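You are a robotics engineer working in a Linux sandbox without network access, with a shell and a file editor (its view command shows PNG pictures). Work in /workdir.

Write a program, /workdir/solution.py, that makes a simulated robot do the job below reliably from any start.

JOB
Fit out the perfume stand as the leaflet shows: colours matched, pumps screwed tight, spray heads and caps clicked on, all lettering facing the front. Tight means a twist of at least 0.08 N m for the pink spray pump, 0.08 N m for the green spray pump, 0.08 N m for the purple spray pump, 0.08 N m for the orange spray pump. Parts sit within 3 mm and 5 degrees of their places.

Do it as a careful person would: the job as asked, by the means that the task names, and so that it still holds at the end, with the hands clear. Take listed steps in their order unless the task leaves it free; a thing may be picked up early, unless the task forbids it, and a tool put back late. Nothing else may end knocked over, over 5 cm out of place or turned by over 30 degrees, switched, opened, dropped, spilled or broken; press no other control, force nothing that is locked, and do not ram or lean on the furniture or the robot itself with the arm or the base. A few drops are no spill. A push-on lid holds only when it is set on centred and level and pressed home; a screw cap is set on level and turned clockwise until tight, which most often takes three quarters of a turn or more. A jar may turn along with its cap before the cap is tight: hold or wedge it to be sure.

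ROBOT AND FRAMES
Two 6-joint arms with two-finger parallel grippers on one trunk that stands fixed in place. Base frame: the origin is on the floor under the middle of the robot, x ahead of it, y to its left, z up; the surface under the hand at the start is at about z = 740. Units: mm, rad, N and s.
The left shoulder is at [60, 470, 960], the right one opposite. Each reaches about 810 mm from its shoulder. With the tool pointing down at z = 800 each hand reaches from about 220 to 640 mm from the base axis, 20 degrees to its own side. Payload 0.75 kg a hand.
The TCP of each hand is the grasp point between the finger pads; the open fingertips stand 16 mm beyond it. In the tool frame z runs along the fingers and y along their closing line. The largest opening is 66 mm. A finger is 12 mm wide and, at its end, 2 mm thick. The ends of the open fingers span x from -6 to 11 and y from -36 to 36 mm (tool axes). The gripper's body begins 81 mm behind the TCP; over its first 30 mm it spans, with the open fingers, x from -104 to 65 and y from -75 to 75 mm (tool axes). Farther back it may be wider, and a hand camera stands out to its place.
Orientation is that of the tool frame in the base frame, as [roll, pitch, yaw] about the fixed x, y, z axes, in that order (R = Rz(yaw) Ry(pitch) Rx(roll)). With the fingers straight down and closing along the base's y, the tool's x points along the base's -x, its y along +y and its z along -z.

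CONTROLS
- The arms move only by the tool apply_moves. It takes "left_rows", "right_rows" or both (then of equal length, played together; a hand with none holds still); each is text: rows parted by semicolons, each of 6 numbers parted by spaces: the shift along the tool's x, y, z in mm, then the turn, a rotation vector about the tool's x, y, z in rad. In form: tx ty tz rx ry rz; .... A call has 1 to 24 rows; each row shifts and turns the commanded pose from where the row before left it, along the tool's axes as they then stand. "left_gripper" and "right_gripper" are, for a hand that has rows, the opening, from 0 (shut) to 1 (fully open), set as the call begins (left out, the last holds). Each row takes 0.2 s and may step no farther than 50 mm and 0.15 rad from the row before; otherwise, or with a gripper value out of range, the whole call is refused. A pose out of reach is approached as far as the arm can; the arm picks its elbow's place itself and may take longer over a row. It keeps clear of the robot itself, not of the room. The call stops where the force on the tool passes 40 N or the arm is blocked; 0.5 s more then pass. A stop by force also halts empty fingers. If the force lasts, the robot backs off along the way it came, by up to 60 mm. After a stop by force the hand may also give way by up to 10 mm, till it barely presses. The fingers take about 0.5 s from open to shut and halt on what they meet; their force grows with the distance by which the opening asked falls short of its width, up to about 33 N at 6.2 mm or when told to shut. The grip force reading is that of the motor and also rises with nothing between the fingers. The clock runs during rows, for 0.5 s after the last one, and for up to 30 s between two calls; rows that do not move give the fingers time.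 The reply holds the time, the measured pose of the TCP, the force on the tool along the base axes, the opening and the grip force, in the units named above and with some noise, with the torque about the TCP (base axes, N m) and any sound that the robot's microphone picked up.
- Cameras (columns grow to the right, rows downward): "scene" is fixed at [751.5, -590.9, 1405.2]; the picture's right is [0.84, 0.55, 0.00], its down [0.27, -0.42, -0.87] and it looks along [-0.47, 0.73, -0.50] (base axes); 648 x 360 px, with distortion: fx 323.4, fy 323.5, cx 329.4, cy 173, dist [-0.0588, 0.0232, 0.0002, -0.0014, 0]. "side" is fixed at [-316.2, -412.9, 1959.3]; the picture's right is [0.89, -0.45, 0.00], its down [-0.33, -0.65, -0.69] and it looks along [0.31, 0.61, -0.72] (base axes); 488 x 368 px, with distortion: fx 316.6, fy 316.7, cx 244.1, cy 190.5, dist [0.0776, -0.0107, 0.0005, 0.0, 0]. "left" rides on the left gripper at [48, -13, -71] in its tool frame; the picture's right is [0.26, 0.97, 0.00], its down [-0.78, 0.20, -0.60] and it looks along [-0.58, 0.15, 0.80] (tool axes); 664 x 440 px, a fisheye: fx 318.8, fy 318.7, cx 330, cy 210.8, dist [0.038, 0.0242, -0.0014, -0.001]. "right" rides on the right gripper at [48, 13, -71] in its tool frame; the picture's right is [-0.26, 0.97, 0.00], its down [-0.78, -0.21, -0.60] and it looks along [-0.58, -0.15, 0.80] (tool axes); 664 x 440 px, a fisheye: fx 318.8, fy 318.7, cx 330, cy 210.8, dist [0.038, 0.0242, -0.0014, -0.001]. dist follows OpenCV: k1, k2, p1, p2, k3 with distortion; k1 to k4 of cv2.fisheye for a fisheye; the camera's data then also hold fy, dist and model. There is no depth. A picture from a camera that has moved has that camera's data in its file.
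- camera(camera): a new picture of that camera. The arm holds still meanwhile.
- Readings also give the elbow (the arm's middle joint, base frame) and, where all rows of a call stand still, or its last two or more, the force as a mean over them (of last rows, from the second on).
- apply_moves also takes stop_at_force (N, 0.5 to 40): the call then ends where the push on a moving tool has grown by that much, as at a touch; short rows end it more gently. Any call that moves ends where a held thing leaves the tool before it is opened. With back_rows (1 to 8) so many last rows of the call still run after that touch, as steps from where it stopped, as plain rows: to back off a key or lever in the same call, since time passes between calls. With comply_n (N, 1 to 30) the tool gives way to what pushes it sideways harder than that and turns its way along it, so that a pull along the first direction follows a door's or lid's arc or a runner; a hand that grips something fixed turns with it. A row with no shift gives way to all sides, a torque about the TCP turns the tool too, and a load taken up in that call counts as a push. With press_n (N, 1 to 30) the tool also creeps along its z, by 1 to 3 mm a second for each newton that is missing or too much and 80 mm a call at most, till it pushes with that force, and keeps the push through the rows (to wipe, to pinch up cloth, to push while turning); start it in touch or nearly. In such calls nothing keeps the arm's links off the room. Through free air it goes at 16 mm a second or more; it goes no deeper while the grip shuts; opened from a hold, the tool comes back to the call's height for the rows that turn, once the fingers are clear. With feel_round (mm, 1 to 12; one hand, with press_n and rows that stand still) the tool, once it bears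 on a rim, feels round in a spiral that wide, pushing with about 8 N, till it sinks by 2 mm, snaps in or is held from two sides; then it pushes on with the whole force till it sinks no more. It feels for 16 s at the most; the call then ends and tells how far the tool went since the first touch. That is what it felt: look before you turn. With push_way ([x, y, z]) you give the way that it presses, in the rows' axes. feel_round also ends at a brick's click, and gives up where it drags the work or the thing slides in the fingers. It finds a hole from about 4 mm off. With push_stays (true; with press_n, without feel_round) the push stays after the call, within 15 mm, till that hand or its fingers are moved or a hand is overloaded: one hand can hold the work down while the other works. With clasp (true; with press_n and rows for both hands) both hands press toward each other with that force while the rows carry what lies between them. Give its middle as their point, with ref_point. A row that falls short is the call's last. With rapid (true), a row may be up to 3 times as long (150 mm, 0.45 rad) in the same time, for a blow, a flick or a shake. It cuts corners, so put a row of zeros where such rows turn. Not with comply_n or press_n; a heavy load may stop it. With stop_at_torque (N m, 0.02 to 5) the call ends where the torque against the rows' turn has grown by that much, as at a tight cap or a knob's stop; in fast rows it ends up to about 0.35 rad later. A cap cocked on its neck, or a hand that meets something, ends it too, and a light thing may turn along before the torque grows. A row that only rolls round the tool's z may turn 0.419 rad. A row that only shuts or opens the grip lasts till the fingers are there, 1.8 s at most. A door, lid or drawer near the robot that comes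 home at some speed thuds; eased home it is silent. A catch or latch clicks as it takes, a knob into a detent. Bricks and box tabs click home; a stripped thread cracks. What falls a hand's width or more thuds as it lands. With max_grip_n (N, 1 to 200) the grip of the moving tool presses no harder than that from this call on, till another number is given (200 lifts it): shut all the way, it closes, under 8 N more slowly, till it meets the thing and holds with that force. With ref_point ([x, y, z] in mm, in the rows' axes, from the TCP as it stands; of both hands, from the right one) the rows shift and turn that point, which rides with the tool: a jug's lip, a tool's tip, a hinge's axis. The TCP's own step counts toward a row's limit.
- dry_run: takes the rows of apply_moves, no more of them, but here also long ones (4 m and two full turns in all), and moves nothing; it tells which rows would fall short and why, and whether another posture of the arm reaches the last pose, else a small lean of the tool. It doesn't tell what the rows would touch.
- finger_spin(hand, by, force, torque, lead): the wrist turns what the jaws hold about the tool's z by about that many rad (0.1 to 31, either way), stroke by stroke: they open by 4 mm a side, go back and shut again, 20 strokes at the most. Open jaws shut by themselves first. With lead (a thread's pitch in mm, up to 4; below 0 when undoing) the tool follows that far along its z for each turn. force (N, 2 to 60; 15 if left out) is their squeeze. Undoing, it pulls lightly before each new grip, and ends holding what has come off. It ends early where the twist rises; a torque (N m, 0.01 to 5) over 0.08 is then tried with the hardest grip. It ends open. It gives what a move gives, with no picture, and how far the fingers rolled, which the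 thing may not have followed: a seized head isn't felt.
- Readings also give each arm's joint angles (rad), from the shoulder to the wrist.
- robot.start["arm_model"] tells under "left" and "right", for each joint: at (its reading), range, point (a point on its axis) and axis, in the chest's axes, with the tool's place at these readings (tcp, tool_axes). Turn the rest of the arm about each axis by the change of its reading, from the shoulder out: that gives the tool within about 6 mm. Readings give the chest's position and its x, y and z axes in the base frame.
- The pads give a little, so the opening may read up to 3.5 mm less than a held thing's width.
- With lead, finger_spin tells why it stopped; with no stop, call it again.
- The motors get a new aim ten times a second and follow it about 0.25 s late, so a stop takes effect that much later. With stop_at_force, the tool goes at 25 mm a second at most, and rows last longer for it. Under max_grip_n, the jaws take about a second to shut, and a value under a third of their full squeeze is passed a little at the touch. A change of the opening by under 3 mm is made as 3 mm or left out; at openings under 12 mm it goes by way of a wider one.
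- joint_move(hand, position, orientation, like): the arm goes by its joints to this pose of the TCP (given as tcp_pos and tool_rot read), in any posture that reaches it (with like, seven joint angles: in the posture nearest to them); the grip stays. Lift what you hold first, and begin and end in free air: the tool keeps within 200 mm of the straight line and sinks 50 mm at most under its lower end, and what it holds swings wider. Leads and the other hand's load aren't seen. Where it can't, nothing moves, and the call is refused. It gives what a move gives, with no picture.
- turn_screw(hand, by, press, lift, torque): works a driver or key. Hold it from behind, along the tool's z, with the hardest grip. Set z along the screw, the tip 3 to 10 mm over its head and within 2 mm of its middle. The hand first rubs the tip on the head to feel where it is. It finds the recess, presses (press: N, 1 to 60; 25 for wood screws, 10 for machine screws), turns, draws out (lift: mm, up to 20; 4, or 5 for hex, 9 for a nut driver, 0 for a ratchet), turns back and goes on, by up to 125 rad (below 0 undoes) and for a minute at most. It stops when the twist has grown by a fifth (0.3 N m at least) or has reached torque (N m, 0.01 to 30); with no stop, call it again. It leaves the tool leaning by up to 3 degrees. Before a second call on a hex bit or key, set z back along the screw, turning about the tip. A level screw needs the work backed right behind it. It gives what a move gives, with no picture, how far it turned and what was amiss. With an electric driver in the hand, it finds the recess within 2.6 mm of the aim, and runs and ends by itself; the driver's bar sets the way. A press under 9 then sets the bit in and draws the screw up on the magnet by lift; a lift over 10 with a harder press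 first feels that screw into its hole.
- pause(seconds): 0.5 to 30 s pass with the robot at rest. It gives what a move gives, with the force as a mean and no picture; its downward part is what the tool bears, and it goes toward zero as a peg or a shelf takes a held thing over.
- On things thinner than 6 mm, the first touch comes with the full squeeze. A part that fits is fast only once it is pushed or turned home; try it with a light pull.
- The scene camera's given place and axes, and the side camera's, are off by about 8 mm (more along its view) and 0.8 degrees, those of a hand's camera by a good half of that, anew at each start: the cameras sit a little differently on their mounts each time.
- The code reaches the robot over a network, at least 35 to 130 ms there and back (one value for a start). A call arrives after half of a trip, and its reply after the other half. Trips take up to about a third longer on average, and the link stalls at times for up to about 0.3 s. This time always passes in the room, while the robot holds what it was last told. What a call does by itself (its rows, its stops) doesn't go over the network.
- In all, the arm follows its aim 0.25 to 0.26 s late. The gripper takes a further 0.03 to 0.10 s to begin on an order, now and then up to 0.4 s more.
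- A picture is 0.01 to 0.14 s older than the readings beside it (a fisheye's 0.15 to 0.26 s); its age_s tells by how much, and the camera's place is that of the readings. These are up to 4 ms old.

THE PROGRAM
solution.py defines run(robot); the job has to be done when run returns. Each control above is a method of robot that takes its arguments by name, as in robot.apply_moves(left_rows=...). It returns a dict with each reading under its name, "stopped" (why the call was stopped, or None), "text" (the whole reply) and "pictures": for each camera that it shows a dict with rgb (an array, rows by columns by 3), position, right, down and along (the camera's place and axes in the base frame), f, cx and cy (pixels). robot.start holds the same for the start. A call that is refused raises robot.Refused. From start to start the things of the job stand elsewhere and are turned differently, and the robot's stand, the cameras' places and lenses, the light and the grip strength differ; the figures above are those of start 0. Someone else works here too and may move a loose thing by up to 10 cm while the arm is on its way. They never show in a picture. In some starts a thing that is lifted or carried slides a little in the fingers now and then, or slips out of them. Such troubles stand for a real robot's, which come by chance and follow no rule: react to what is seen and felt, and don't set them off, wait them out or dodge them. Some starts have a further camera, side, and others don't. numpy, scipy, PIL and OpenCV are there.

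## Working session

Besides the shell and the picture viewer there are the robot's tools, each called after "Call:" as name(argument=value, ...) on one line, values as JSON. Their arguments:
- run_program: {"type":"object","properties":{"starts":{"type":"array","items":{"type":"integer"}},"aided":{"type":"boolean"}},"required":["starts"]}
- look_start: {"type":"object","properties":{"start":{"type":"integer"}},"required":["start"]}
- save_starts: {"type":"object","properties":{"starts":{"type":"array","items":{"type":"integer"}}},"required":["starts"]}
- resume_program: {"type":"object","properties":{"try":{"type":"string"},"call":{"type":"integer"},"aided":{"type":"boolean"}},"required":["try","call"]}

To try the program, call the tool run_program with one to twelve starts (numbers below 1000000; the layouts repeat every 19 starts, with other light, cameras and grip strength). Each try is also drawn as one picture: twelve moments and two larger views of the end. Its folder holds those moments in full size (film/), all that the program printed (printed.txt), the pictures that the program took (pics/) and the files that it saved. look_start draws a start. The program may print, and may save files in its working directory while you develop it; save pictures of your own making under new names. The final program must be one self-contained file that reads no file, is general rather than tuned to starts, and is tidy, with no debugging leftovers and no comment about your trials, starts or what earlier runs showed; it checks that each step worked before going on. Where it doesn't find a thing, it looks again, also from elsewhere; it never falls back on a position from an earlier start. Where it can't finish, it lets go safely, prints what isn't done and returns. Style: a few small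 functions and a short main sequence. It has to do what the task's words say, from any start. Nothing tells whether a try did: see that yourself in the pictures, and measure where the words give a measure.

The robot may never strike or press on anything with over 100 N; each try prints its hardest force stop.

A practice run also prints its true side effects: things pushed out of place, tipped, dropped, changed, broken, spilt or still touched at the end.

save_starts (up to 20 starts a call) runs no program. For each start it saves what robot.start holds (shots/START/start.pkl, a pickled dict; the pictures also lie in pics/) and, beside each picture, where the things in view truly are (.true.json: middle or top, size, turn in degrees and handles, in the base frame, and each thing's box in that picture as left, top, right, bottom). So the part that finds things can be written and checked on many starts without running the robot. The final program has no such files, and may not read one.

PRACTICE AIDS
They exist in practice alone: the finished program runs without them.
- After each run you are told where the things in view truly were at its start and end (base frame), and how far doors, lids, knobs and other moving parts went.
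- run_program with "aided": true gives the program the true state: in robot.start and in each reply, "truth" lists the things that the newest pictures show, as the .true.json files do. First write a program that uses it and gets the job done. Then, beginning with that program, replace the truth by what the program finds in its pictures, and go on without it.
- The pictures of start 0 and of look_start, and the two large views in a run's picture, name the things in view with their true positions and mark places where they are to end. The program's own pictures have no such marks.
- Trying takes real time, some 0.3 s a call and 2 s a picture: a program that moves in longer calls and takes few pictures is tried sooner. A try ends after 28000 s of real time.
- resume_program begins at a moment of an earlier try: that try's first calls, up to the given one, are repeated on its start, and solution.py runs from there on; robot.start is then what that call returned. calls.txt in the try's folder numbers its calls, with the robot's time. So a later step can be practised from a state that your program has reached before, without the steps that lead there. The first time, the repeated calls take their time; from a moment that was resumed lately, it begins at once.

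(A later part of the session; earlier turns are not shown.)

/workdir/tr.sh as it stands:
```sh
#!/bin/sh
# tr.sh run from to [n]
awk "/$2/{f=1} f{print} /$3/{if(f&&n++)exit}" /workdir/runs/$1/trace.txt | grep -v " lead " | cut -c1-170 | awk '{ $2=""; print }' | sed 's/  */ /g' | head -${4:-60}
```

Call:
run_program(starts=[152,153,154,155,156,157,158,160,161,165,168,170], aided=true)

```text
start 152: the program ran to its end; ended at 1405 s after 867 calls; force stops 34, the hardest at 50 N; side effects: pf mint is still touched; pf mint cap is still touched; picture: runs/024_start152/film.png
truly, at the start (base frame, mm): tester stand middle [395.0, 93.0, 755.0], turned 110.0 degrees; pink perfume bottle middle [543.0, 400.0, 775.0], turned -121.0 degrees; green perfume bottle middle [356.0, 369.0, 783.0], turned -77.0 degrees; purple perfume bottle middle [480.0, 330.0, 783.0], turned 9.0 degrees; orange perfume bottle middle [368.0, 310.0, 783.0], turned -134.0 degrees; name plate middle [315.0, 358.0, 760.0], turned -91.0 degrees; pink spray pump middle [490.0, -138.0, 791.0], turned -90.0 degrees; pink spray head middle [350.0, -228.0, 755.0], turned -90.0 degrees; pink perfume cap middle [415.0, -183.0, 767.0], turned -90.0 degrees; green spray pump middle [490.0, -228.0, 791.0], turned -90.0 degrees; green spray head middle [350.0, -93.0, 755.0], turned -90.0 degrees; green perfume cap middle [415.0, -138.0, 767.0], turned -90.0 degrees; purple spray pump middle [490.0, -93.0, 791.0], turned -90.0 degrees; purple spray head middle [350.0, -182.0, 755.0], turned -90.0 degrees; purple perfume cap middle [415.0, -228.0, 767.0], turned -90.0 degrees; orange spray pump middle [490.0, -183.0, 791.0], turned -90.0 degrees
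truly, at the end (base frame, mm): tester stand middle [395.0, 93.0, 755.0], turned 110.0 degrees; pink perfume bottle middle [413.0, 8.0, 785.0], turned 109.0 degrees; green perfume bottle middle [422.0, -376.0, 777.0], turned -4.0 degrees; purple perfume bottle middle [375.0, 116.0, 785.0], turned 110.0 degrees; orange perfume bottle middle [356.0, 170.0, 785.0], turned 108.0 degrees; name plate middle [315.0, 358.0, 760.0], turned -91.0 degrees; pink spray pump middle [413.0, 8.0, 798.0], turned 95.0 degrees; pink perfume cap middle [413.0, 8.0, 829.0], turned -96.0 degrees; green spray pump middle [422.0, -378.0, 790.0], turned 9.0 degrees; green perfume cap middle [423.0, -384.0, 821.0], turned 157.0 degrees; purple spray pump middle [375.0, 116.0, 798.0], turned 126.0 degrees; purple perfume cap middle [417.0, -231.0, 767.0], turned -89.0 degrees; orange spray pump middle [356.0, 170.0, 798.0], turned 169.0 degrees; orange spray head middle [356.0, 170.0, 835.0], turned 96.0 degrees; orange perfume cap middle [415.0, -96.0, 767.0], turned -89.0 degrees; pump board middle [421.0, -163.0, 771.0], turned -89.0 degrees
he tool passed its limit at 40 N (the readings are from after the stop); the commanded pose is now the measured one
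the right arm was stopped in row 2 (right hand): the force on the tool passed its limit at 40 N (the readings are from after the stop); the commanded pose is now the measured one
the right arm was stopped in row 3 (right hand): the force on the tool passed its limit at 44 N (the readings are from after the stop); the commanded pose is now the measured one
the right arm was stopped in row 3 (right hand): the force on the tool passed its limit at 41 N (the readings are from after the stop); the commanded pose is now the measured one
the right arm was stopped in row 3 (right hand): the force on the tool passed its limit at 45 N (the readings are from after the stop); the commanded pose is now the measured one
the right arm was stopped in row 3 (right hand): the force on the tool passed its limit at 43 N (the readings are from after the stop); the commanded pose is now the measured one
the right arm was stopped in row 3 (right hand): the force on the tool passed its limit at 44 N (the readings are from after the stop); the commanded pose is now the measured one
the right arm was stopped in row 3 (right hand): the force on the tool passed its limit at 43 N (the readings are from after the stop); the commanded pose is now the measured one
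the right arm was stopped in row 3 (right hand): the force on the tool passed its limit at 40 N (the readings are from after the stop); the commanded pose is now the measured one
the right arm was stopped in row 3 (right hand): the force on the tool passed its limit at 44 N (the readings are from after the stop); the commanded pose is now the measured one
the right arm was stopped in row 3 (right hand): the force on the tool passed its limit at 46 N (the readings are from after the stop); the commanded pose is now the measured one
the right arm was stopped in row 7 (right hand): the force on the tool passed its limit at 40 N (the readings are from after the stop); the commanded pose is now the measured one
the right arm was stopped in row 23 (right hand): the force on the tool passed its limit at 40 N (the readings are from after the stop); the commanded pose is now the measured one
the right arm was stopped in row 2 (right hand): the force on the tool passed its limit at 44 N (the readings are from after the stop); the commanded pose is now the measured one
Not done: green cap, purple cap, orange cap, gold plate

start 153: the program ran to its end; ended at 1159 s after 754 calls; force stops 0; side effects: none; picture: runs/024_start153/film.png
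truly, at the start (base frame, mm): tester stand middle [416.0, 142.0, 755.0], turned -108.0 degrees; pink perfume bottle middle [561.0, 455.0, 775.0], turned 112.0 degrees; green perfume bottle middle [415.0, 447.0, 783.0], turned -123.0 degrees; purple perfume bottle middle [453.0, 358.0, 783.0], turned -132.0 degrees; orange perfume bottle middle [346.0, 313.0, 783.0], turned -26.0 degrees; name plate middle [277.0, 388.0, 760.0], turned -95.0 degrees; pink spray pump middle [440.0, -87.0, 791.0], turned -90.0 degrees; pink spray head middle [300.0, -177.0, 755.0], turned -90.0 degrees; pink perfume cap middle [365.0, -132.0, 767.0], turned -90.0 degrees; green spray pump middle [440.0, -177.0, 791.0], turned -90.0 degrees; green spray head middle [300.0, -42.0, 755.0], turned -90.0 degrees; green perfume cap middle [365.0, -87.0, 767.0], turned -90.0 degrees; purple spray pump middle [440.0, -42.0, 791.0], turned -90.0 degrees; purple spray head middle [300.0, -132.0, 755.0], turned -90.0 degrees; purple perfume cap middle [365.0, -177.0, 767.0], turned -90.0 degrees; orange spray pump middle [440.0, -132.0, 791.0], turned -90.0 degrees
truly, at the end (base frame, mm): tester stand middle [416.0, 142.0, 755.0], turned -108.0 degrees; pink perfume bottle middle [453.0, 219.0, 785.0], turned -109.0 degrees; green perfume bottle middle [434.0, 165.0, 785.0], turned -108.0 degrees; purple perfume bottle middle [417.0, 111.0, 785.0], turned -108.0 degrees; orange perfume bottle middle [399.0, 58.0, 785.0], turned -108.0 degrees; name plate middle [388.0, 151.0, 772.0], turned -108.0 degrees; pink spray pump middle [453.0, 219.0, 798.0], turned 94.0 degrees; pink perfume cap middle [453.0, 219.0, 829.0], turned -97.0 degrees; green spray pump middle [434.0, 165.0, 798.0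], turned 165.0 degrees; green perfume cap middle [434.0, 165.0, 829.0], turned -67.0 degrees; purple spray pump middle [417.0, 111.0, 798.0], turned 98.0 degrees; purple perfume cap middle [417.0, 111.0, 829.0], turned -18.0 degrees; orange spray pump middle [399.0, 58.0, 798.0], turned 102.0 degrees; orange perfume cap middle [399.0, 58.0, 829.0], turned -88.0 degrees; blue towel middle [376.0, -586.0, 745.0], its own corners [[371.0, -641.0, 748.0], [241.0, -755.0, 743.0], [483.0, -757.0, 743.0], [529.0, -459.0, 743.0]], 72% lying open; bottle board middle [360.0, 382.0, 748.0], turned -95.0 degrees
the green pump does not go into its rest
Not done: nothing

start 154: the program ran to its end; ended at 1480 s after 967 calls; force stops 0; side effects: none; picture: runs/024_start154/film.png
truly, at the start (base frame, mm): tester stand middle [498.0, 52.0, 755.0], turned 85.0 degrees; pink perfume bottle middle [642.0, 319.0, 775.0], turned -39.0 degrees; green perfume bottle middle [379.0, 408.0, 756.0], turned 121.0 degrees; purple perfume bottle middle [544.0, 229.0, 783.0], turned -68.0 degrees; orange perfume bottle middle [447.0, 218.0, 783.0], turned -4.0 degrees; name plate middle [362.0, 268.0, 760.0], turned -89.0 degrees; pink spray pump middle [540.0, -187.0, 791.0], turned -90.0 degrees; pink spray head middle [400.0, -278.0, 755.0], turned -90.0 degrees; pink perfume cap middle [465.0, -233.0, 767.0], turned -90.0 degrees; green spray pump middle [540.0, -278.0, 791.0], turned -90.0 degrees; green spray head middle [400.0, -143.0, 755.0], turned -90.0 degrees; green perfume cap middle [465.0, -188.0, 767.0], turned -90.0 degrees; purple spray pump middle [540.0, -143.0, 791.0], turned -90.0 degrees; purple spray head middle [400.0, -233.0, 755.0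], turned -90.0 degrees; purple perfume cap middle [481.0, -294.0, 761.0], turned 149.0 degrees; orange spray pump middle [540.0, -233.0, 791.0], turned -90.0 degrees
truly, at the end (base frame, mm): tester stand middle [495.0, 46.0, 755.0], turned 85.0 degrees; pink perfume bottle middle [477.0, -39.0, 785.0], turned 84.0 degrees; green perfume bottle middle [482.0, 18.0, 785.0], turned 85.0 degrees; purple perfume bottle middle [488.0, 75.0, 785.0], turned 85.0 degrees; orange perfume bottle middle [493.0, 132.0, 785.0], turned 85.0 degrees; name plate middle [524.0, 43.0, 772.0], turned 85.0 degrees; pink spray pump middle [477.0, -39.0, 798.0], turned 103.0 degrees; pink spray head middle [477.0, -39.0, 835.0], turned -35.0 degrees; pink perfume cap middle [477.0, -39.0, 829.0], turned -89.0 degrees; green spray pump middle [482.0, 18.0, 798.0], turned 100.0 degrees; green spray head middle [482.0, 18.0, 835.0], turned -38.0 degrees; green perfume cap middle [482.0, 18.0, 829.0], turned -125.0 degrees; purple spray pump middle [488.0, 75.0, 798.0], turned 152.0 degrees; purple spray head middle [488.0, 75.0, 835.0], turned -101.0 degrees; purple perfume cap middle [488.0, 75.0, 829.0], turned 73.0 degrees; orange spray pump middle [493.0, 132.0, 798.0], turned 166.0 degrees
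the right arm was stopped in row 12 (right hand): the held thing left the tool; the commanded pose is now the measured one
the green bottle does not go into its seat
the left arm was stopped in row 21 (left hand): the held thing left the tool; the commanded pose is now the measured one
Not done: nothing

start 155: the program ran to its end; ended at 1103 s after 702 calls; force stops 0; side effects: none; picture: runs/024_start155/film.png
truly, at the start (base frame, mm): tester stand middle [323.0, -9.0, 755.0], turned -113.0 degrees; pink perfume bottle middle [481.0, 287.0, 775.0], turned 153.0 degrees; green perfume bottle middle [269.0, 273.0, 783.0], turned 46.0 degrees; purple perfume bottle middle [394.0, 189.0, 783.0], turned -95.0 degrees; orange perfume bottle middle [248.0, 102.0, 756.0], turned -22.0 degrees; name plate middle [235.0, 231.0, 760.0], turned -86.0 degrees; pink spray pump middle [390.0, -238.0, 791.0], turned -90.0 degrees; pink spray head middle [249.0, -346.0, 755.0], turned -115.0 degrees; pink perfume cap middle [315.0, -283.0, 767.0], turned -90.0 degrees; green spray pump middle [390.0, -328.0, 791.0], turned -90.0 degrees; green spray head middle [250.0, -193.0, 755.0], turned -90.0 degrees; green perfume cap middle [315.0, -238.0, 767.0], turned -90.0 degrees; purple spray pump middle [390.0, -193.0, 791.0], turned -90.0 degrees; purple spray head middle [250.0, -283.0, 755.0], turned -90.0 degrees; purple perfume cap middle [315.0, -328.0, 767.0], turned -90.0 degrees; orange spray pump middle [390.0, -283.0, 791.0], turned -90.0 degrees
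truly, at the end (base frame, mm): tester stand middle [323.0, -9.0, 755.0], turned -113.0 degrees; pink perfume bottle middle [367.0, 65.0, 785.0], turned -113.0 degrees; green perfume bottle middle [344.0, 12.0, 785.0], turned -114.0 degrees; purple perfume bottle middle [322.0, -39.0, 785.0], turned -113.0 degrees; orange perfume bottle middle [299.0, -92.0, 785.0], turned -115.0 degrees; name plate middle [297.0, 3.0, 772.0], turned -114.0 degrees; pink spray pump middle [367.0, 65.0, 798.0], turned 127.0 degrees; pink perfume cap middle [367.0, 65.0, 829.0], turned -124.0 degrees; green spray pump middle [344.0, 12.0, 798.0], turned 137.0 degrees; green perfume cap middle [344.0, 12.0, 829.0], turned -77.0 degrees; purple spray pump middle [322.0, -39.0, 798.0], turned 116.0 degrees; purple perfume cap middle [322.0, -39.0, 829.0], turned -87.0 degrees; orange spray pump middle [299.0, -92.0, 798.0], turned 128.0 degrees; orange perfume cap middle [299.0, -92.0, 829.0], turned -76.0 degrees; pump board middle [318.0, -262.0, 771.0], turned -91.0 degrees; blue towel middle [326.0, -736.0, 745.0], its own corners [[320.0, -791.0, 748.0], [191.0, -905.0, 743.0], [433.0, -907.0, 743.0], [479.0, -609.0, 743.0]], 72% lying open
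the purple cap is not where it was
Not done: nothing

start 156: the program ran to its end; ended at 1034 s after 676 calls; force stops 0; side effects: none; picture: runs/024_start156/film.png
truly, at the start (base frame, mm): tester stand middle [320.0, -74.0, 755.0], turned -90.0 degrees; pink perfume bottle middle [411.0, 70.0, 775.0], turned -166.0 degrees; green perfume bottle middle [344.0, 259.0, 783.0], turned 49.0 degrees; purple perfume bottle middle [397.0, 147.0, 783.0], turned -95.0 degrees; orange perfume bottle middle [298.0, 179.0, 783.0], turned -176.0 degrees; name plate middle [216.0, 220.0, 760.0], turned -98.0 degrees; pink spray pump middle [375.0, -290.0, 791.0], turned -93.0 degrees; pink spray head middle [231.0, -373.0, 755.0], turned -93.0 degrees; pink perfume cap middle [298.0, -331.0, 767.0], turned -93.0 degrees; green spray pump middle [371.0, -380.0, 791.0], turned -93.0 degrees; green spray head middle [237.0, -238.0, 755.0], turned -93.0 degrees; green perfume cap middle [300.0, -286.0, 767.0], turned -93.0 degrees; purple spray pump middle [377.0, -245.0, 791.0], turned -93.0 degrees; purple spray head middle [233.0, -328.0, 755.0], turned -93.0 degrees; purple perfume cap middle [296.0, -376.0, 767.0], turned -93.0 degrees; orange spray pump middle [373.0, -335.0, 791.0], turned -93.0 degrees
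truly, at the end (base frame, mm): tester stand middle [320.0, -74.0, 755.0], turned -90.0 degrees; pink perfume bottle middle [330.0, 12.0, 785.0], turned -91.0 degrees; green perfume bottle middle [331.0, -46.0, 785.0], turned -90.0 degrees; purple perfume bottle middle [331.0, -103.0, 785.0], turned -90.0 degrees; orange perfume bottle middle [332.0, -160.0, 785.0], turned -91.0 degrees; name plate middle [291.0, -75.0, 772.0], turned -90.0 degrees; pink perfume cap middle [330.0, 12.0, 829.0], turned -83.0 degrees; green perfume cap middle [331.0, -46.0, 829.0], turned -80.0 degrees; purple perfume cap middle [331.0, -103.0, 829.0], turned -49.0 degrees; orange perfume cap middle [332.0, -160.0, 829.0], turned -101.0 degrees; pump board middle [302.0, -310.0, 771.0], turned -93.0 degrees; bottle board middle [299.0, 209.0, 748.0], turned -98.0 degrees; blue towel middle [326.0, -786.0, 745.0], its own corners [[320.0, -841.0, 748.0], [191.0, -955.0, 743.0], [433.0, -957.0, 743.0], [479.0, -659.0, 743.0]], 72% lying open
Not done: nothing

start 157: the program ran to its end; ended at 1033 s after 618 calls; force stops 0; side effects: pf rose head is still touched; picture: runs/024_start157/film.png
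truly, at the start (base frame, mm): tester stand middle [367.0, 44.0, 755.0], turned -95.0 degrees; pink perfume bottle middle [490.0, 370.0, 756.0], turned 100.0 degrees; green perfume bottle middle [280.0, 343.0, 783.0], turned -80.0 degrees; purple perfume bottle middle [425.0, 235.0, 783.0], turned 143.0 degrees; orange perfume bottle middle [278.0, 187.0, 756.0], turned -24.0 degrees; name plate middle [236.0, 309.0, 760.0], turned -91.0 degrees; pink spray pump middle [384.0, -175.0, 791.0], turned -88.0 degrees; pink spray head middle [236.0, -276.0, 755.0], turned -38.0 degrees; pink perfume cap middle [310.0, -222.0, 767.0], turned -88.0 degrees; green spray pump middle [387.0, -265.0, 791.0], turned -88.0 degrees; green spray head middle [243.0, -134.0, 755.0], turned -88.0 degrees; green perfume cap middle [309.0, -177.0, 767.0], turned -88.0 degrees; purple spray pump middle [383.0, -130.0, 791.0], turned -88.0 degrees; purple spray head middle [245.0, -224.0, 755.0], turned -88.0 degrees; purple perfume cap middle [312.0, -267.0, 767.0], turned -88.0 degrees; orange spray pump middle [385.0, -220.0, 791.0], turned -88.0 degrees
truly, at the end (base frame, mm): tester stand middle [367.0, 44.0, 755.0], turned -95.0 degrees; pink perfume bottle middle [385.0, 128.0, 785.0], turned -95.0 degrees; green perfume bottle middle [380.0, 71.0, 785.0], turned -96.0 degrees; purple perfume bottle middle [375.0, 15.0, 785.0], turned -97.0 degrees; orange perfume bottle middle [371.0, -42.0, 785.0], turned -95.0 degrees; name plate middle [236.0, 309.0, 760.0], turned -91.0 degrees; pink spray pump middle [385.0, 128.0, 798.0], turned 155.0 degrees; pink spray head middle [388.0, 138.0, 918.0], turned -70.0 degrees; pink perfume cap middle [310.0, -223.0, 767.0], turned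 -89.0 degrees; green spray pump middle [380.0, 71.0, 798.0], turned 70.0 degrees; green spray head middle [243.0, -134.0, 755.0], turned -89.0 degrees; green perfume cap middle [309.0, -178.0, 767.0], turned -89.0 degrees; purple spray pump middle [375.0, 15.0, 798.0], turned 102.0 degrees; purple spray head middle [245.0, -224.0, 755.0], turned -89.0 degrees; purple perfume cap middle [311.0, -268.0, 767.0], turned -89.0 degrees; orange spray pump middle [371.0, -42.0, 798.0], turned 104.0 degrees
the right hand cannot reach there
the right hand cannot reach there
the right hand cannot reach there
the right hand cannot reach there
the right hand cannot reach there
the right hand cannot reach there
the right hand cannot reach there
the right hand cannot reach there
the right hand cannot reach there
the right hand cannot reach there
the right hand cannot reach there
the right hand cannot reach there
the right hand cannot reach there
the right hand cannot reach there
the right hand cannot reach there
the right hand cannot reach there
the right hand cannot reach there
the right hand cannot reach there
the right hand cannot reach there
the right hand cannot reach there
the right hand cannot reach there
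the right hand cannot reach there
the right hand cannot reach there
the right hand cannot reach there
the right hand cannot reach there
the right hand cannot reach there
the right hand cannot reach there
the right hand cannot reach there
the right hand cannot reach there
the right hand cannot reach there
the right hand cannot reach there
the right hand cannot reach there
the right hand cannot reach there
the right hand cannot reach there
the right hand cannot reach there
the right hand cannot reach there
the right hand cannot reach there
the right hand cannot reach there
the right hand cannot reach there
the right hand cannot reach there
the right hand cannot reach there
the right hand cannot reach there
the right hand cannot reach there
Not done: pink head, green head, purple head, orange head, pink cap, green cap, purple cap, orange cap, gold plate

start 158: the program ran to its end; ended at 1468 s after 978 calls; force stops 0; side effects: none; picture: runs/024_start158/film.png
truly, at the start (base frame, mm): tester stand middle [353.0, -57.0, 755.0], turned -86.0 degrees; pink perfume bottle middle [504.0, 207.0, 775.0], turned 107.0 degrees; green perfume bottle middle [297.0, 248.0, 783.0], turned 85.0 degrees; purple perfume bottle middle [484.0, 93.0, 756.0], turned 29.0 degrees; orange perfume bottle middle [335.0, 158.0, 783.0], turned -88.0 degrees; name plate middle [260.0, 181.0, 760.0], turned -81.0 degrees; pink spray pump middle [429.0, -287.0, 791.0], turned -93.0 degrees; pink spray head middle [284.0, -368.0, 755.0], turned -93.0 degrees; pink perfume cap middle [351.0, -327.0, 767.0], turned -93.0 degrees; green spray pump middle [423.0, -376.0, 791.0], turned -93.0 degrees; green spray head middle [291.0, -234.0, 755.0], turned -93.0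 degrees; green perfume cap middle [354.0, -282.0, 767.0], turned -93.0 degrees; purple spray pump middle [431.0, -242.0, 791.0], turned -93.0 degrees; purple spray head middle [286.0, -324.0, 755.0], turned -93.0 degrees; purple perfume cap middle [331.0, -386.0, 761.0], turned -176.0 degrees; orange spray pump middle [426.0, -332.0, 791.0], turned -93.0 degrees
truly, at the end (base frame, mm): tester stand middle [352.0, -57.0, 755.0], turned -86.0 degrees; pink perfume bottle middle [358.0, 29.0, 785.0], turned -86.0 degrees; green perfume bottle middle [361.0, -28.0, 785.0], turned -86.0 degrees; purple perfume bottle middle [365.0, -85.0, 785.0], turned -88.0 degrees; orange perfume bottle middle [369.0, -142.0, 785.0], turned -87.0 degrees; name plate middle [324.0, -59.0, 772.0], turned -86.0 degrees; pink spray pump middle [358.0, 29.0, 798.0], turned 118.0 degrees; pink perfume cap middle [358.0, 29.0, 829.0], turned -80.0 degrees; green spray pump middle [361.0, -28.0, 798.0], turned 136.0 degrees; green perfume cap middle [361.0, -28.0, 829.0], turned -68.0 degrees; purple spray pump middle [365.0, -85.0, 798.0], turned 102.0 degrees; purple perfume cap middle [365.0, -85.0, 829.0], turned 99.0 degrees; orange spray pump middle [369.0, -142.0, 798.0], turned 119.0 degrees; orange perfume cap middle [369.0, -142.0, 829.0], turned 103.0 degrees; pump board middle [354.0, -305.0, 771.0], turned -94.0 degrees; blue towel middle [376.0, -786.0, 745.0], its own corners [[370.0, -841.0, 748.0], [241.0, -955.0, 743.0], [483.0, -957.0, 743.0], [529.0, -659.0, 743.0]], 72% lying open
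the pink head has slid to the fingertips
the left hand did not get to its place
the pink head does not go into its seat
the pink head does not go into its seat
the pink head is not where it was
Not done: nothing

start 160: the program ran to its end; ended at 1790 s after 1079 calls; force stops 0; side effects: none; picture: runs/024_start160/film.png
truly, at the start (base frame, mm): tester stand middle [427.0, 81.0, 755.0], turned -74.0 degrees; pink perfume bottle middle [608.0, 402.0, 775.0], turned -72.0 degrees; green perfume bottle middle [404.0, 401.0, 783.0], turned -104.0 degrees; purple perfume bottle middle [509.0, 216.0, 756.0], turned 94.0 degrees; orange perfume bottle middle [404.0, 266.0, 783.0], turned 111.0 degrees; name plate middle [331.0, 339.0, 760.0], turned -89.0 degrees; pink spray pump middle [490.0, -137.0, 791.0], turned -90.0 degrees; pink spray head middle [366.0, -238.0, 755.0], turned 59.0 degrees; pink perfume cap middle [415.0, -182.0, 767.0], turned -90.0 degrees; green spray pump middle [490.0, -227.0, 791.0], turned -90.0 degrees; green spray head middle [350.0, -92.0, 755.0], turned -90.0 degrees; green perfume cap middle [415.0, -137.0, 767.0], turned -90.0 degrees; purple spray pump middle [490.0, -92.0, 791.0], turned -90.0 degrees; purple spray head middle [350.0, -182.0, 755.0], turned -90.0 degrees; purple perfume cap middle [415.0, -227.0, 767.0], turned -90.0 degrees; orange spray pump middle [490.0, -182.0, 791.0], turned -90.0 degrees
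truly, at the end (base frame, mm): tester stand middle [442.0, 86.0, 755.0], turned -67.0 degrees; pink perfume bottle middle [530.0, 79.0, 756.0], turned -136.0 degrees; green perfume bottle middle [441.0, 117.0, 785.0], turned -67.0 degrees; purple perfume bottle middle [463.0, 64.0, 785.0], turned -67.0 degrees; orange perfume bottle middle [485.0, 12.0, 785.0], turned -67.0 degrees; name plate middle [415.0, 75.0, 772.0], turned -67.0 degrees; pink perfume cap middle [499.0, 111.0, 756.0], turned -136.0 degrees; green spray pump middle [441.0, 117.0, 798.0], turned 173.0 degrees; green perfume cap middle [441.0, 117.0, 829.0], turned -38.0 degrees; purple spray pump middle [463.0, 64.0, 798.0], turned 98.0 degrees; purple perfume cap middle [463.0, 64.0, 829.0], turned -20.0 degrees; orange spray pump middle [485.0, 12.0, 798.0], turned 122.0 degrees; orange perfume cap middle [485.0, 12.0, 829.0], turned -92.0 degrees; bottle board middle [416.0, 341.0, 748.0], turned -89.0 degrees; blue towel middle [426.0, -636.0, 745.0], its own corners [[421.0, -691.0, 748.0], [291.0, -805.0, 743.0], [533.0, -807.0, 743.0], [579.0, -509.0, 743.0]], 72% lying open
the purple bottle is not where it was
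the pink cap does not go into its seat
the pink cap is not where it was
the pink cap does not go into its seat
the left arm was stopped in row 2 (left hand): the held thing left the tool; the commanded pose is now the measured one
the pink cap cannot be carried to its place
the pink cap cannot be carried to its place
the pink cap cannot be carried to its place
the pink cap cannot be carried to its place
Not done: pink cap

start 161: the program ran to its end; ended at 1494 s after 915 calls; force stops 0; side effects: none; picture: runs/024_start161/film.png
truly, at the start (base frame, mm): tester stand middle [475.0, 56.0, 755.0], turned -98.0 degrees; pink perfume bottle middle [639.0, 304.0, 775.0], turned 159.0 degrees; green perfume bottle middle [422.0, 346.0, 783.0], turned 11.0 degrees; purple perfume bottle middle [602.0, 219.0, 756.0], turned 49.0 degrees; orange perfume bottle middle [429.0, 279.0, 783.0], turned -107.0 degrees; name plate middle [366.0, 326.0, 760.0], turned -100.0 degrees; pink spray pump middle [483.0, -172.0, 761.0], turned -142.0 degrees; pink spray head middle [394.0, -261.0, 755.0], turned -160.0 degrees; pink perfume cap middle [444.0, -214.0, 767.0], turned -92.0 degrees; green spray pump middle [518.0, -261.0, 791.0], turned -92.0 degrees; green spray head middle [382.0, -122.0, 755.0], turned -92.0 degrees; green perfume cap middle [446.0, -169.0, 767.0], turned -92.0 degrees; purple spray pump middle [522.0, -126.0, 791.0], turned -92.0 degrees; purple spray head middle [379.0, -212.0, 755.0], turned -92.0 degrees; purple perfume cap middle [443.0, -259.0, 767.0], turned -92.0 degrees; orange spray pump middle [519.0, -216.0, 791.0], turned -92.0 degrees
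truly, at the end (base frame, mm): tester stand middle [475.0, 56.0, 755.0], turned -98.0 degrees; pink perfume bottle middle [499.0, 139.0, 785.0], turned -100.0 degrees; green perfume bottle middle [490.0, 82.0, 785.0], turned -98.0 degrees; purple perfume bottle middle [481.0, 26.0, 785.0], turned -98.0 degrees; orange perfume bottle middle [474.0, -31.0, 785.0], turned -99.0 degrees; name plate middle [446.0, 59.0, 772.0], turned -98.0 degrees; pink spray pump middle [499.0, 139.0, 798.0], turned -55.0 degrees; pink perfume cap middle [499.0, 139.0, 829.0], turned -56.0 degrees; green spray pump middle [490.0, 82.0, 798.0], turned 154.0 degrees; green perfume cap middle [490.0, 82.0, 829.0], turned -113.0 degrees; purple spray pump middle [481.0, 26.0, 798.0], turned 114.0 degrees; purple perfume cap middle [481.0, 26.0, 829.0], turned -21.0 degrees; orange spray pump middle [474.0, -31.0, 798.0], turned 107.0 degrees; orange perfume cap middle [474.0, -31.0, 829.0], turned -91.0 degrees; bottle board middle [449.0, 311.0, 748.0], turned -100.0 degrees; blue towel middle [476.0, -686.0, 745.0], its own corners [[470.0, -741.0, 748.0], [341.0, -855.0, 743.0], [583.0, -857.0, 743.0], [629.0, -559.0, 743.0]], 72% lying open
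the left hand did not get to its place
the left hand did not get to its place
the left hand did not get to its place
the pink head is not where it was
Not done: nothing

start 165: the program ran to its end; ended at 1234 s after 775 calls; force stops 0; side effects: none; picture: runs/024_start165/film.png
truly, at the start (base frame, mm): tester stand middle [413.0, 91.0, 755.0], turned -92.0 degrees; pink perfume bottle middle [536.0, 232.0, 775.0], turned 151.0 degrees; green perfume bottle middle [390.0, 397.0, 783.0], turned -67.0 degrees; purple perfume bottle middle [533.0, 342.0, 783.0], turned 92.0 degrees; orange perfume bottle middle [274.0, 400.0, 756.0], turned 80.0 degrees; name plate middle [349.0, 349.0, 760.0], turned -87.0 degrees; pink spray pump middle [490.0, -138.0, 791.0], turned -90.0 degrees; pink spray head middle [350.0, -228.0, 755.0], turned -90.0 degrees; pink perfume cap middle [415.0, -183.0, 767.0], turned -90.0 degrees; green spray pump middle [490.0, -228.0, 791.0], turned -90.0 degrees; green spray head middle [350.0, -93.0, 755.0], turned -90.0 degrees; green perfume cap middle [415.0, -138.0, 767.0], turned -90.0 degrees; purple spray pump middle [490.0, -93.0, 791.0], turned -90.0 degrees; purple spray head middle [350.0, -182.0, 755.0], turned -90.0 degrees; purple perfume cap middle [415.0, -228.0, 767.0], turned -90.0 degrees; orange spray pump middle [490.0, -183.0, 791.0], turned -90.0 degrees
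truly, at the end (base frame, mm): tester stand middle [412.0, 92.0, 755.0], turned -93.0 degrees; pink perfume bottle middle [427.0, 177.0, 785.0], turned -93.0 degrees; green perfume bottle middle [424.0, 119.0, 785.0], turned -93.0 degrees; purple perfume bottle middle [421.0, 62.0, 785.0], turned -93.0 degrees; orange perfume bottle middle [418.0, 6.0, 785.0], turned -93.0 degrees; name plate middle [383.0, 93.0, 772.0], turned -93.0 degrees; pink spray pump middle [427.0, 177.0, 798.0], turned 160.0 degrees; pink perfume cap middle [427.0, 177.0, 829.0], turned -32.0 degrees; green spray pump middle [424.0, 119.0, 798.0], turned 73.0 degrees; green perfume cap middle [424.0, 119.0, 829.0], turned -137.0 degrees; purple spray pump middle [421.0, 62.0, 798.0], turned 86.0 degrees; purple perfume cap middle [421.0, 62.0, 829.0], turned -122.0 degrees; orange spray pump middle [418.0, 6.0, 798.0], turned 108.0 degrees; orange perfume cap middle [418.0, 6.0, 829.0], turned -88.0 degrees; blue towel middle [426.0, -636.0, 745.0], its own corners [[420.0, -691.0, 748.0], [291.0, -805.0, 743.0], [533.0, -807.0, 743.0], [579.0, -509.0, 743.0]], 72% lying open; bottle board middle [434.0, 353.0, 748.0], turned -87.0 degrees
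Not done: nothing

start 168: the program ran to its end; ended at 1119 s after 711 calls; force stops 0; side effects: none; picture: runs/024_start168/film.png
truly, at the start (base frame, mm): tester stand middle [308.0, -8.0, 755.0], turned -116.0 degrees; pink perfume bottle middle [464.0, 306.0, 775.0], turned 167.0 degrees; green perfume bottle middle [303.0, 296.0, 783.0], turned -20.0 degrees; purple perfume bottle middle [374.0, 259.0, 783.0], turned 74.0 degrees; orange perfume bottle middle [305.0, 205.0, 783.0], turned -97.0 degrees; name plate middle [235.0, 240.0, 760.0], turned -90.0 degrees; pink spray pump middle [390.0, -237.0, 791.0], turned -90.0 degrees; pink spray head middle [250.0, -328.0, 755.0], turned -90.0 degrees; pink perfume cap middle [315.0, -283.0, 767.0], turned -90.0 degrees; green spray pump middle [390.0, -328.0, 791.0], turned -90.0 degrees; green spray head middle [250.0, -193.0, 755.0], turned -90.0 degrees; green perfume cap middle [315.0, -238.0, 767.0], turned -90.0 degrees; purple spray pump middle [390.0, -193.0, 791.0], turned -90.0 degrees; purple spray head middle [250.0, -283.0, 755.0], turned -90.0 degrees; purple perfume cap middle [316.0, -344.0, 761.0], turned 166.0 degrees; orange spray pump middle [390.0, -283.0, 791.0], turned -90.0 degrees
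truly, at the end (base frame, mm): tester stand middle [308.0, -8.0, 755.0], turned -116.0 degrees; pink perfume bottle middle [354.0, 65.0, 785.0], turned -116.0 degrees; green perfume bottle middle [330.0, 13.0, 785.0], turned -116.0 degrees; purple perfume bottle middle [306.0, -39.0, 785.0], turned -116.0 degrees; orange perfume bottle middle [280.0, -90.0, 785.0], turned -116.0 degrees; name plate middle [281.0, 4.0, 772.0], turned -116.0 degrees; pink spray pump middle [354.0, 65.0, 798.0], turned 121.0 degrees; pink perfume cap middle [354.0, 65.0, 829.0], turned -116.0 degrees; green spray pump middle [330.0, 13.0, 798.0], turned 139.0 degrees; green perfume cap middle [330.0, 13.0, 829.0], turned -78.0 degrees; purple spray pump middle [306.0, -39.0, 798.0], turned 110.0 degrees; purple perfume cap middle [306.0, -39.0, 829.0], turned -179.0 degrees; orange spray pump middle [280.0, -90.0, 798.0], turned 131.0 degrees; orange perfume cap middle [280.0, -90.0, 829.0], turned -80.0 degrees; blue towel middle [326.0, -736.0, 745.0], its own corners [[320.0, -791.0, 748.0], [191.0, -905.0, 743.0], [433.0, -907.0, 743.0], [479.0, -609.0, 743.0]], 72% lying open; pump board middle [325.0, -251.0, 771.0], turned -92.0 degrees
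the purple cap does not go into its seat
Not done: nothing

start 170: the program ran to its end; ended at 1295 s after 868 calls; force stops 2, the hardest at 40 N; side effects: none; picture: runs/024_start170/film.png
truly, at the start (base frame, mm): tester stand middle [344.0, -81.0, 755.0], turned 159.0 degrees; pink perfume bottle middle [472.0, 82.0, 775.0], turned 165.0 degrees; green perfume bottle middle [327.0, 84.0, 756.0], turned 82.0 degrees; purple perfume bottle middle [510.0, 283.0, 756.0], turned -69.0 degrees; orange perfume bottle middle [336.0, 240.0, 783.0], turned 128.0 degrees; name plate middle [263.0, 215.0, 760.0], turned -95.0 degrees; pink spray pump middle [432.0, -278.0, 791.0], turned -89.0 degrees; pink spray head middle [294.0, -371.0, 755.0], turned -89.0 degrees; pink perfume cap middle [358.0, -325.0, 767.0], turned -89.0 degrees; green spray pump middle [434.0, -368.0, 791.0], turned -89.0 degrees; green spray head middle [283.0, -228.0, 755.0], turned -137.0 degrees; green perfume cap middle [357.0, -280.0, 767.0], turned -89.0 degrees; purple spray pump middle [432.0, -233.0, 791.0], turned -89.0 degrees; purple spray head middle [293.0, -326.0, 755.0], turned -89.0 degrees; purple perfume cap middle [359.0, -370.0, 767.0], turned -89.0 degrees; orange spray pump middle [433.0, -323.0, 791.0], turned -89.0 degrees
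truly, at the end (base frame, mm): tester stand middle [345.0, -81.0, 755.0], turned 159.0 degrees; pink perfume bottle middle [421.0, -122.0, 785.0], turned 158.0 degrees; green perfume bottle middle [367.0, -102.0, 785.0], turned 159.0 degrees; purple perfume bottle middle [315.0, -81.0, 785.0], turned 159.0 degrees; orange perfume bottle middle [261.0, -61.0, 785.0], turned 159.0 degrees; name plate middle [355.0, -54.0, 772.0], turned 159.0 degrees; pink spray pump middle [421.0, -122.0, 798.0], turned 112.0 degrees; pink perfume cap middle [421.0, -122.0, 829.0], turned -106.0 degrees; green spray pump middle [367.0, -102.0, 798.0], turned 128.0 degrees; green perfume cap middle [367.0, -102.0, 829.0], turned -60.0 degrees; purple spray pump middle [315.0, -81.0, 798.0], turned 114.0 degrees; purple perfume cap middle [315.0, -81.0, 829.0], turned -53.0 degrees; orange spray pump middle [261.0, -61.0, 798.0], turned 130.0 degrees; orange perfume cap middle [261.0, -61.0, 829.0], turned -177.0 degrees; pump board middle [358.0, -303.0, 771.0], turned -89.0 degrees; bottle board middle [350.0, 209.0, 748.0], turned -95.0 degrees
the left arm was stopped in row 3 (left hand): the force on the tool passed its limit at 40 N (the readings are from after the stop); the commanded pose is now the measured one
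the gold plate does not go into its rest
the gold plate does not go into its rest
the left arm was stopped in row 3 (left hand): the force on the tool passed its limit at 40 N (the readings are from after the stop); the commanded pose is now the measured one
the gold plate does not go into its rest
Not done: nothing
```

```bash
cd /workdir; ./tr.sh 024_start152 "TRANSFER green cap" "END" 48 | grep -v " stand \|lead" | cut -c1-165; echo; ./tr.sh 024_start157 "TRANSFER pink head" "END" 20 | cut -c1-165
```

```text
c604 v120 TRANSFER green cap right lean [19.98 20.03] True [393.19 63.74 809.66]
c608 v122 locate green cap [-0.69 -2.06 -1.49] [ 0.01 0.03 -2.86] 2.09
c611 v122 glide [ -4.09 -6.27 -13.42] [-0.33 -1.26 -0.02]
c612 v122 glide [ 1.56 4.75 -4.78] [-1.21 -1.72 -1.66]
c613 v122 glide [ 0.84 1.33 -0.38] [ 0.14 0.03 -1.55]
c614 v122 grip 25.90 18.60
c619 v124 hold green cap [-0.53 0.03 0.04] [-0.22 -0.88 0.09] [0.91] 222 25.90
c619 v124 stack green head [-0.47 -0.86 0.68] 0.79 0.74 42
c621 v125 hold green cap [0.03 0.04 0.02] [-0.08 -0.09 0.05] [0.96] 98 25.90
c623 v125 glide [ 1.48 -5.23 -4.22] [0.44 0.64 1.01]
c624 v125 glide [-0.82 -1.28 -7.71] [1.14 0.15 1.22]
c625 v125 glide [-2.21 0.81 -0.05] [ 0.58 -0.79 -0.88]
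c626 v125 glide [-1.01 0.18 -9.82] [0.08 0.3 0.92]
c627 v125 glide [ -1.24 -1.53 -20.13] [-0.88 0.73 0.23]
c628 v125 glide [ -0.39 -1.08 -14.59] [-0.12 -0.73 -2.07]
c629 v125 push 9 -2.06 (6.50 7.90 11.60) 4
c630 v125 TEXT None heard: snap
c635 v127 hold green cap [-0.14 0.18 -3.13] [-0.01 -8.93 0.01] [ 0.33 0.4 0.11 -0.07 -0.1 -0.01 -0.06 -0.07 -0.06] 239 25.90
c635 v127 stack green head [-0.4 0.85 -0.93] 0.08 0.05 41
c643 v131 stack green head [ 0.71 -1.15 -0.05] 0.09 0.00 0
c645 v132 hold green cap [-0.22 0.23 -3.18] [-0.03 -9.96 -0.01] [ 0.34 0.4 0.06 -0.05 -0.06 0.05 -0.05 -0.05 -0.09] 108 25.90
c645 v132 TROUBLE the right hand finds no free way
c650 v133 hold green cap [-0. -0. 0.] [ 0. -0. -0.] [ 0. -0.1 -0.04 -0.1 -0.1 -0.04 -0.1 -0.1 -0.03] 66 25.90
c651 v133 TEXT stopped in row 3 (right hand): the force on the tool passed its limit at 45 N (the readings are from after the stop); the commanded pose is now the m
c651 v133 TROUBLE the right arm was stopped in row 3 (right hand): the force on the tool passed its limit at 45 N (the readings are from after the stop); the comman
c652 v133 TEXT None stops so far: 1, the hardest at 45 N
c653 v133 TEXT None stops so far: 1, the hardest at 45 N
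c654 v133 TEXT None stops so far: 1, the hardest at 45 N
c655 v133 TEXT None stops so far: 1, the hardest at 45 N
c656 v134 hold green cap [-0. -0. 0.] [ 0. -0. -0.] [ 0. -0.1 -0.04 -0.1 -0.1 -0.03 -0.1 -0.1 -0.03] 66 25.90
c657 v134 TEXT None stops so far: 1, the hardest at 45 N
c658 v135 hold green cap [-0. -0. 0.] [ 0. 0. -0.] [ 0. -0.1 -0.04 -0.1 -0.1 -0.03 -0.1 -0.1 -0.03] 66 25.90
c659 v135 TEXT stopped in row 3 (right hand): the force on the tool passed its limit at 50 N (the readings are from after the stop); the commanded pose is now the m
c659 v135 TROUBLE the right arm was stopped in row 3 (right hand): the force on the tool passed its limit at 50 N (the readings are from after the stop); the comman
c660 v135 TEXT None stops so far: 2, the hardest at 50 N
c661 v135 TEXT None stops so far: 2, the hardest at 50 N
c662 v135 TEXT None stops so far: 2, the hardest at 50 N
c663 v135 TEXT stopped in row 5 (right hand): the force on the tool passed its limit at 40 N (the readings are from after the stop); the commanded pose is now the m
c663 v135 TROUBLE the right arm was stopped in row 5 (right hand): the force on the tool passed its limit at 40 N (the readings are from after the stop); the comman
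c664 v135 TEXT None stops so far: 3, the hardest at 50 N
c665 v135 TEXT None stops so far: 3, the hardest at 50 N
c666 v135 TEXT None stops so far: 3, the hardest at 50 N
c667 v135 TEXT None stops so far: 3, the hardest at 50 N
c668 v136 hold green cap [ 1.4 -0.39 0.98] [ 0.62 16. -0.07] [ 0.04 -0.09 0.04 -0.03 -0.1 0.04 -0.06 -0.03 -0.03] 104 25.90
c669 v136 TEXT None stops so far: 3, the hardest at 50 N

c505 v103 TRANSFER pink head right lean [39.99 40.02] True [381.53 128.32 829.37]
c509 v105 locate pink head [-5.08 -2.1 -0.58] [-0.01 -0. 0.65] 2.01
c512 v105 glide [ -0.46 -1.29 -11.03] [1.15 0.56 0.52]
c513 v105 glide [-0.43 -0.38 -8.63] [-0.76 -0.2 0.47]
c514 v105 grip 12.10 24.50
c519 v107 hold pink head [ 1.08 -0.04 -1.76] [ 0.22 13.04 -0.02] [0.55 0.39 0.71 0.4 0.46 0.66 0.39 0.54 0.64] 42 12.10
c519 v107 stand [ 0.26 -0.4 0.42] [-0.04 0.04 -0.02] 0.94 62
c519 v107 stack pink pump [ 0.51 -0.42 -0.52] 0.69 0.88 52
c521 v108 hold pink head [0.02 0. 0.02] [ 0. -0.02 0. ] [ 0.13 0.03 0.03 0.03 -0.03 0.03 -0.1 -0.1 -0.1 ] 2 12.10
c523 v108 glide [ 1.69 -2.05 -11. ] [1.49 0.94 0.81]
c524 v108 glide [-3.32 0.49 -1.03] [ 0.76 -0.36 -0.24]
c525 v108 glide [-0.95 0.33 -4.44] [0.92 1.07 3.9 ]
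c526 v108 push 9 5.73 (-3.70 -10.30 16.20) 0
c532 v110 hold pink head [-1.72 0.25 -2.48] [0.12 1.07 0.01] [0.8] 56 12.10
c532 v110 stand [-0.2 0.38 -0.18] [-0.03 0.14 -0.05] 0.96 101
c532 v110 stack pink pump [ 0.51 -0.21 0.55] 0.69 0.86 37
c534 v111 hold pink head [ 0.08 0.02 -0.06] [ 0. -0.12 0. ] [ 0.33 0.03 0.17 0.17 0.1 0.17 0.17 -0.03 0.17] 5 12.10
c534 v111 TROUBLE the right hand cannot reach there
c536 v111 TROUBLE the right hand cannot reach there
c538 v111 TROUBLE the right hand cannot reach there
```

```bash
cd /workdir && ./tr.sh 024_start160 "TRANSFER pink cap" "END" 150 | grep -v " stand \|lead" | cut -c1-150 | awk 'NR<=42 || /TROUBLE|TRANSFER|push|TEXT|identify/' | head -75
```

```text
c640 v132 TRANSFER pink cap right lean [0.01 0. ] False [280. 0. 740.]
c644 v134 locate pink cap [-1.55 -1.22 -0.89] [-0. 0.01 -2.47] 1.90
c647 v134 glide [-3.44 2.54 -8.88] [ 1.13 -0.28 0.03]
c648 v134 glide [-2.05 -0.45 -7.97] [0.15 0.59 0.54]
c649 v134 grip 25.80 19.10
c652 v135 hold pink cap [ 0.28 -0.29 0.45] [ 0.57 0.02 -0.02] [0.62] 86 25.80
c654 v135 glide [-3.34 -0.38 -8.04] [1.23 2.44 2.74]
c655 v135 glide [ -1.92 -3.51 -10.63] [-0.16 0.06 0.22]
c656 v135 push 2 -1.26 (-4.40 -8.30 4.10) 2
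c659 v135 plan 0.20
c659 v135 TRANSFER pink cap left lean [0.75 0.04] True [411. 172.89 811.12]
c664 v137 locate pink cap [0.76 0.27 0.49] [-0. -0.01 2.08] 1.51
c667 v137 glide [ -1.52 6.49 -11.15] [-1.35 0.36 -1.01]
c668 v137 glide [ 0.93 0.83 -7.33] [0.56 0.23 1.94]
c669 v137 glide [-2.58 -0.99 -2.43] [ 0.09 0.17 -0.45]
c670 v137 grip 25.80 19.60
c675 v139 hold pink cap [ 0.53 0.05 -1.06] [0.57 0.81 0.02] [0.79] 186 25.80
c675 v139 stack pink head [-0.33 -0.1 0.23] 0.71 1.00 18
c677 v140 hold pink cap [-0.13 -0.07 0.07] [ 0.15 -0.88 0.02] [0.73] 75 25.80
c679 v140 glide [ -4.83 2. -14.89] [-0.01 -0.02 -0.28]
c680 v140 glide [ 0.42 2.29 -7.67] [ 0.19 -0.13 0.41]
c681 v140 glide [-0.91 -0.41 -7.38] [-0.23 0.14 -0.32]
c682 v140 glide [ 0.58 0.7 -11.63] [0.1 0.15 0.16]
c683 v140 glide [ -0.37 -0.03 -10.61] [ 0.14 -0.28 0.54]
c684 v140 push 9 -1.86 (2.70 -3.40 10.80) 2
c690 v142 hold pink cap [ 0.3 -0. -1.2] [ 0.02 0.68 -0.02] [0.8] 187 25.80
c690 v142 stack pink head [-0.1 0.02 0.15] 0.80 1.00 14
c692 v143 hold pink cap [-0.14 -0.1 0.11] [ 0.1 -1.5 0. ] [0.91] 75 25.80
c694 v143 glide [ -5.28 1.26 -15. ] [-0.45 0.93 -0.87]
c695 v143 glide [-0.39 -0.11 -7.1 ] [ 0.48 -0.77 0.32]
c696 v143 glide [ 0.48 2.16 -7.27] [-0.42 0.31 0.11]
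c697 v143 glide [ -0.1 -0.44 -12.07] [ 0.34 -0.36 -0.01]
c698 v143 glide [ -1.24 -1.03 -10.44] [ 0.32 -0.31 -0.43]
c699 v143 push 9 -2.22 (0.10 0.60 10.70) 2
c705 v145 hold pink cap [ 0.1 0.11 -1.52] [-0.06 0.42 0.02] [0.91] 185 25.80
c705 v145 stack pink head [-0.24 0.14 -0.51] 0.80 1.00 14
c707 v146 hold pink cap [-0.22 -0.09 0.16] [ 0.18 -0.67 0.01] [0.91] 75 25.80
c709 v146 glide [ -3.37 5.09 -14.09] [ 0.4 -0.52 -0.12]
c710 v146 glide [-1.2 1.43 -7.82] [ 0.9 0.4 -0.35]
c711 v146 glide [-2.3 -1.71 -6.61] [-0.37 0.49 0.44]
c712 v146 glide [ 0.14 -0.28 -12.4 ] [-0.12 0.11 0.22]
c713 v146 glide [ 0.14 0.57 -10.67] [ 0.21 -0.54 0.2 ]
c714 v146 push 9 -1.79 (5.40 -3.70 12.20) 2
c715 v146 TEXT None heard: snap
c739 v153 push 9 -10.79 (0.90 2.50 5.20) 3
c745 v155 TROUBLE the pink cap does not go into its seat
c757 v157 push 2 -5.85 (-2.80 6.50 10.30) 3
c760 v157 TRANSFER pink cap left lean [1.63 0.01] True [411.07 173.18 810.26]
c764 v159 TROUBLE the pink cap is not where it was
c778 v164 identify pink cap ([348.69 32.22 757.41] [-0.54 0.84 -0. ]) [-0. -1.14]
c778 v164 TRANSFER green cap right lean [40.03 39.99] True [428.08 118.53 811.66]
c802 v169 TEXT None heard: snap
c802 v169 push 9 -0.41 (10.30 14.30 13.10) 3
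c805 v169 TRANSFER purple cap right lean [30.02 30. ] True [445.54 63.55 810.74]
c829 v174 TEXT None heard: snap
c829 v174 push 9 -0.37 (3.00 3.30 10.80) 4
c832 v174 TRANSFER orange cap right lean [19.98 19.98] True [461.8 8.51 809.42]
c856 v179 TEXT None heard: snap
c856 v179 push 9 -0.84 (-1.40 -2.60 12.20) 5
c859 v179 TRANSFER pink cap left lean [15.11 15. ] False [359.7 40. 753.1]
c878 v183 push 2 2.80 (-12.00 2.50 11.00) 3
c881 v183 TRANSFER pink cap left lean [39.91 50. ] True [410.62 172.47 808.92]
c913 v193 TROUBLE the pink cap does not go into its seat
```

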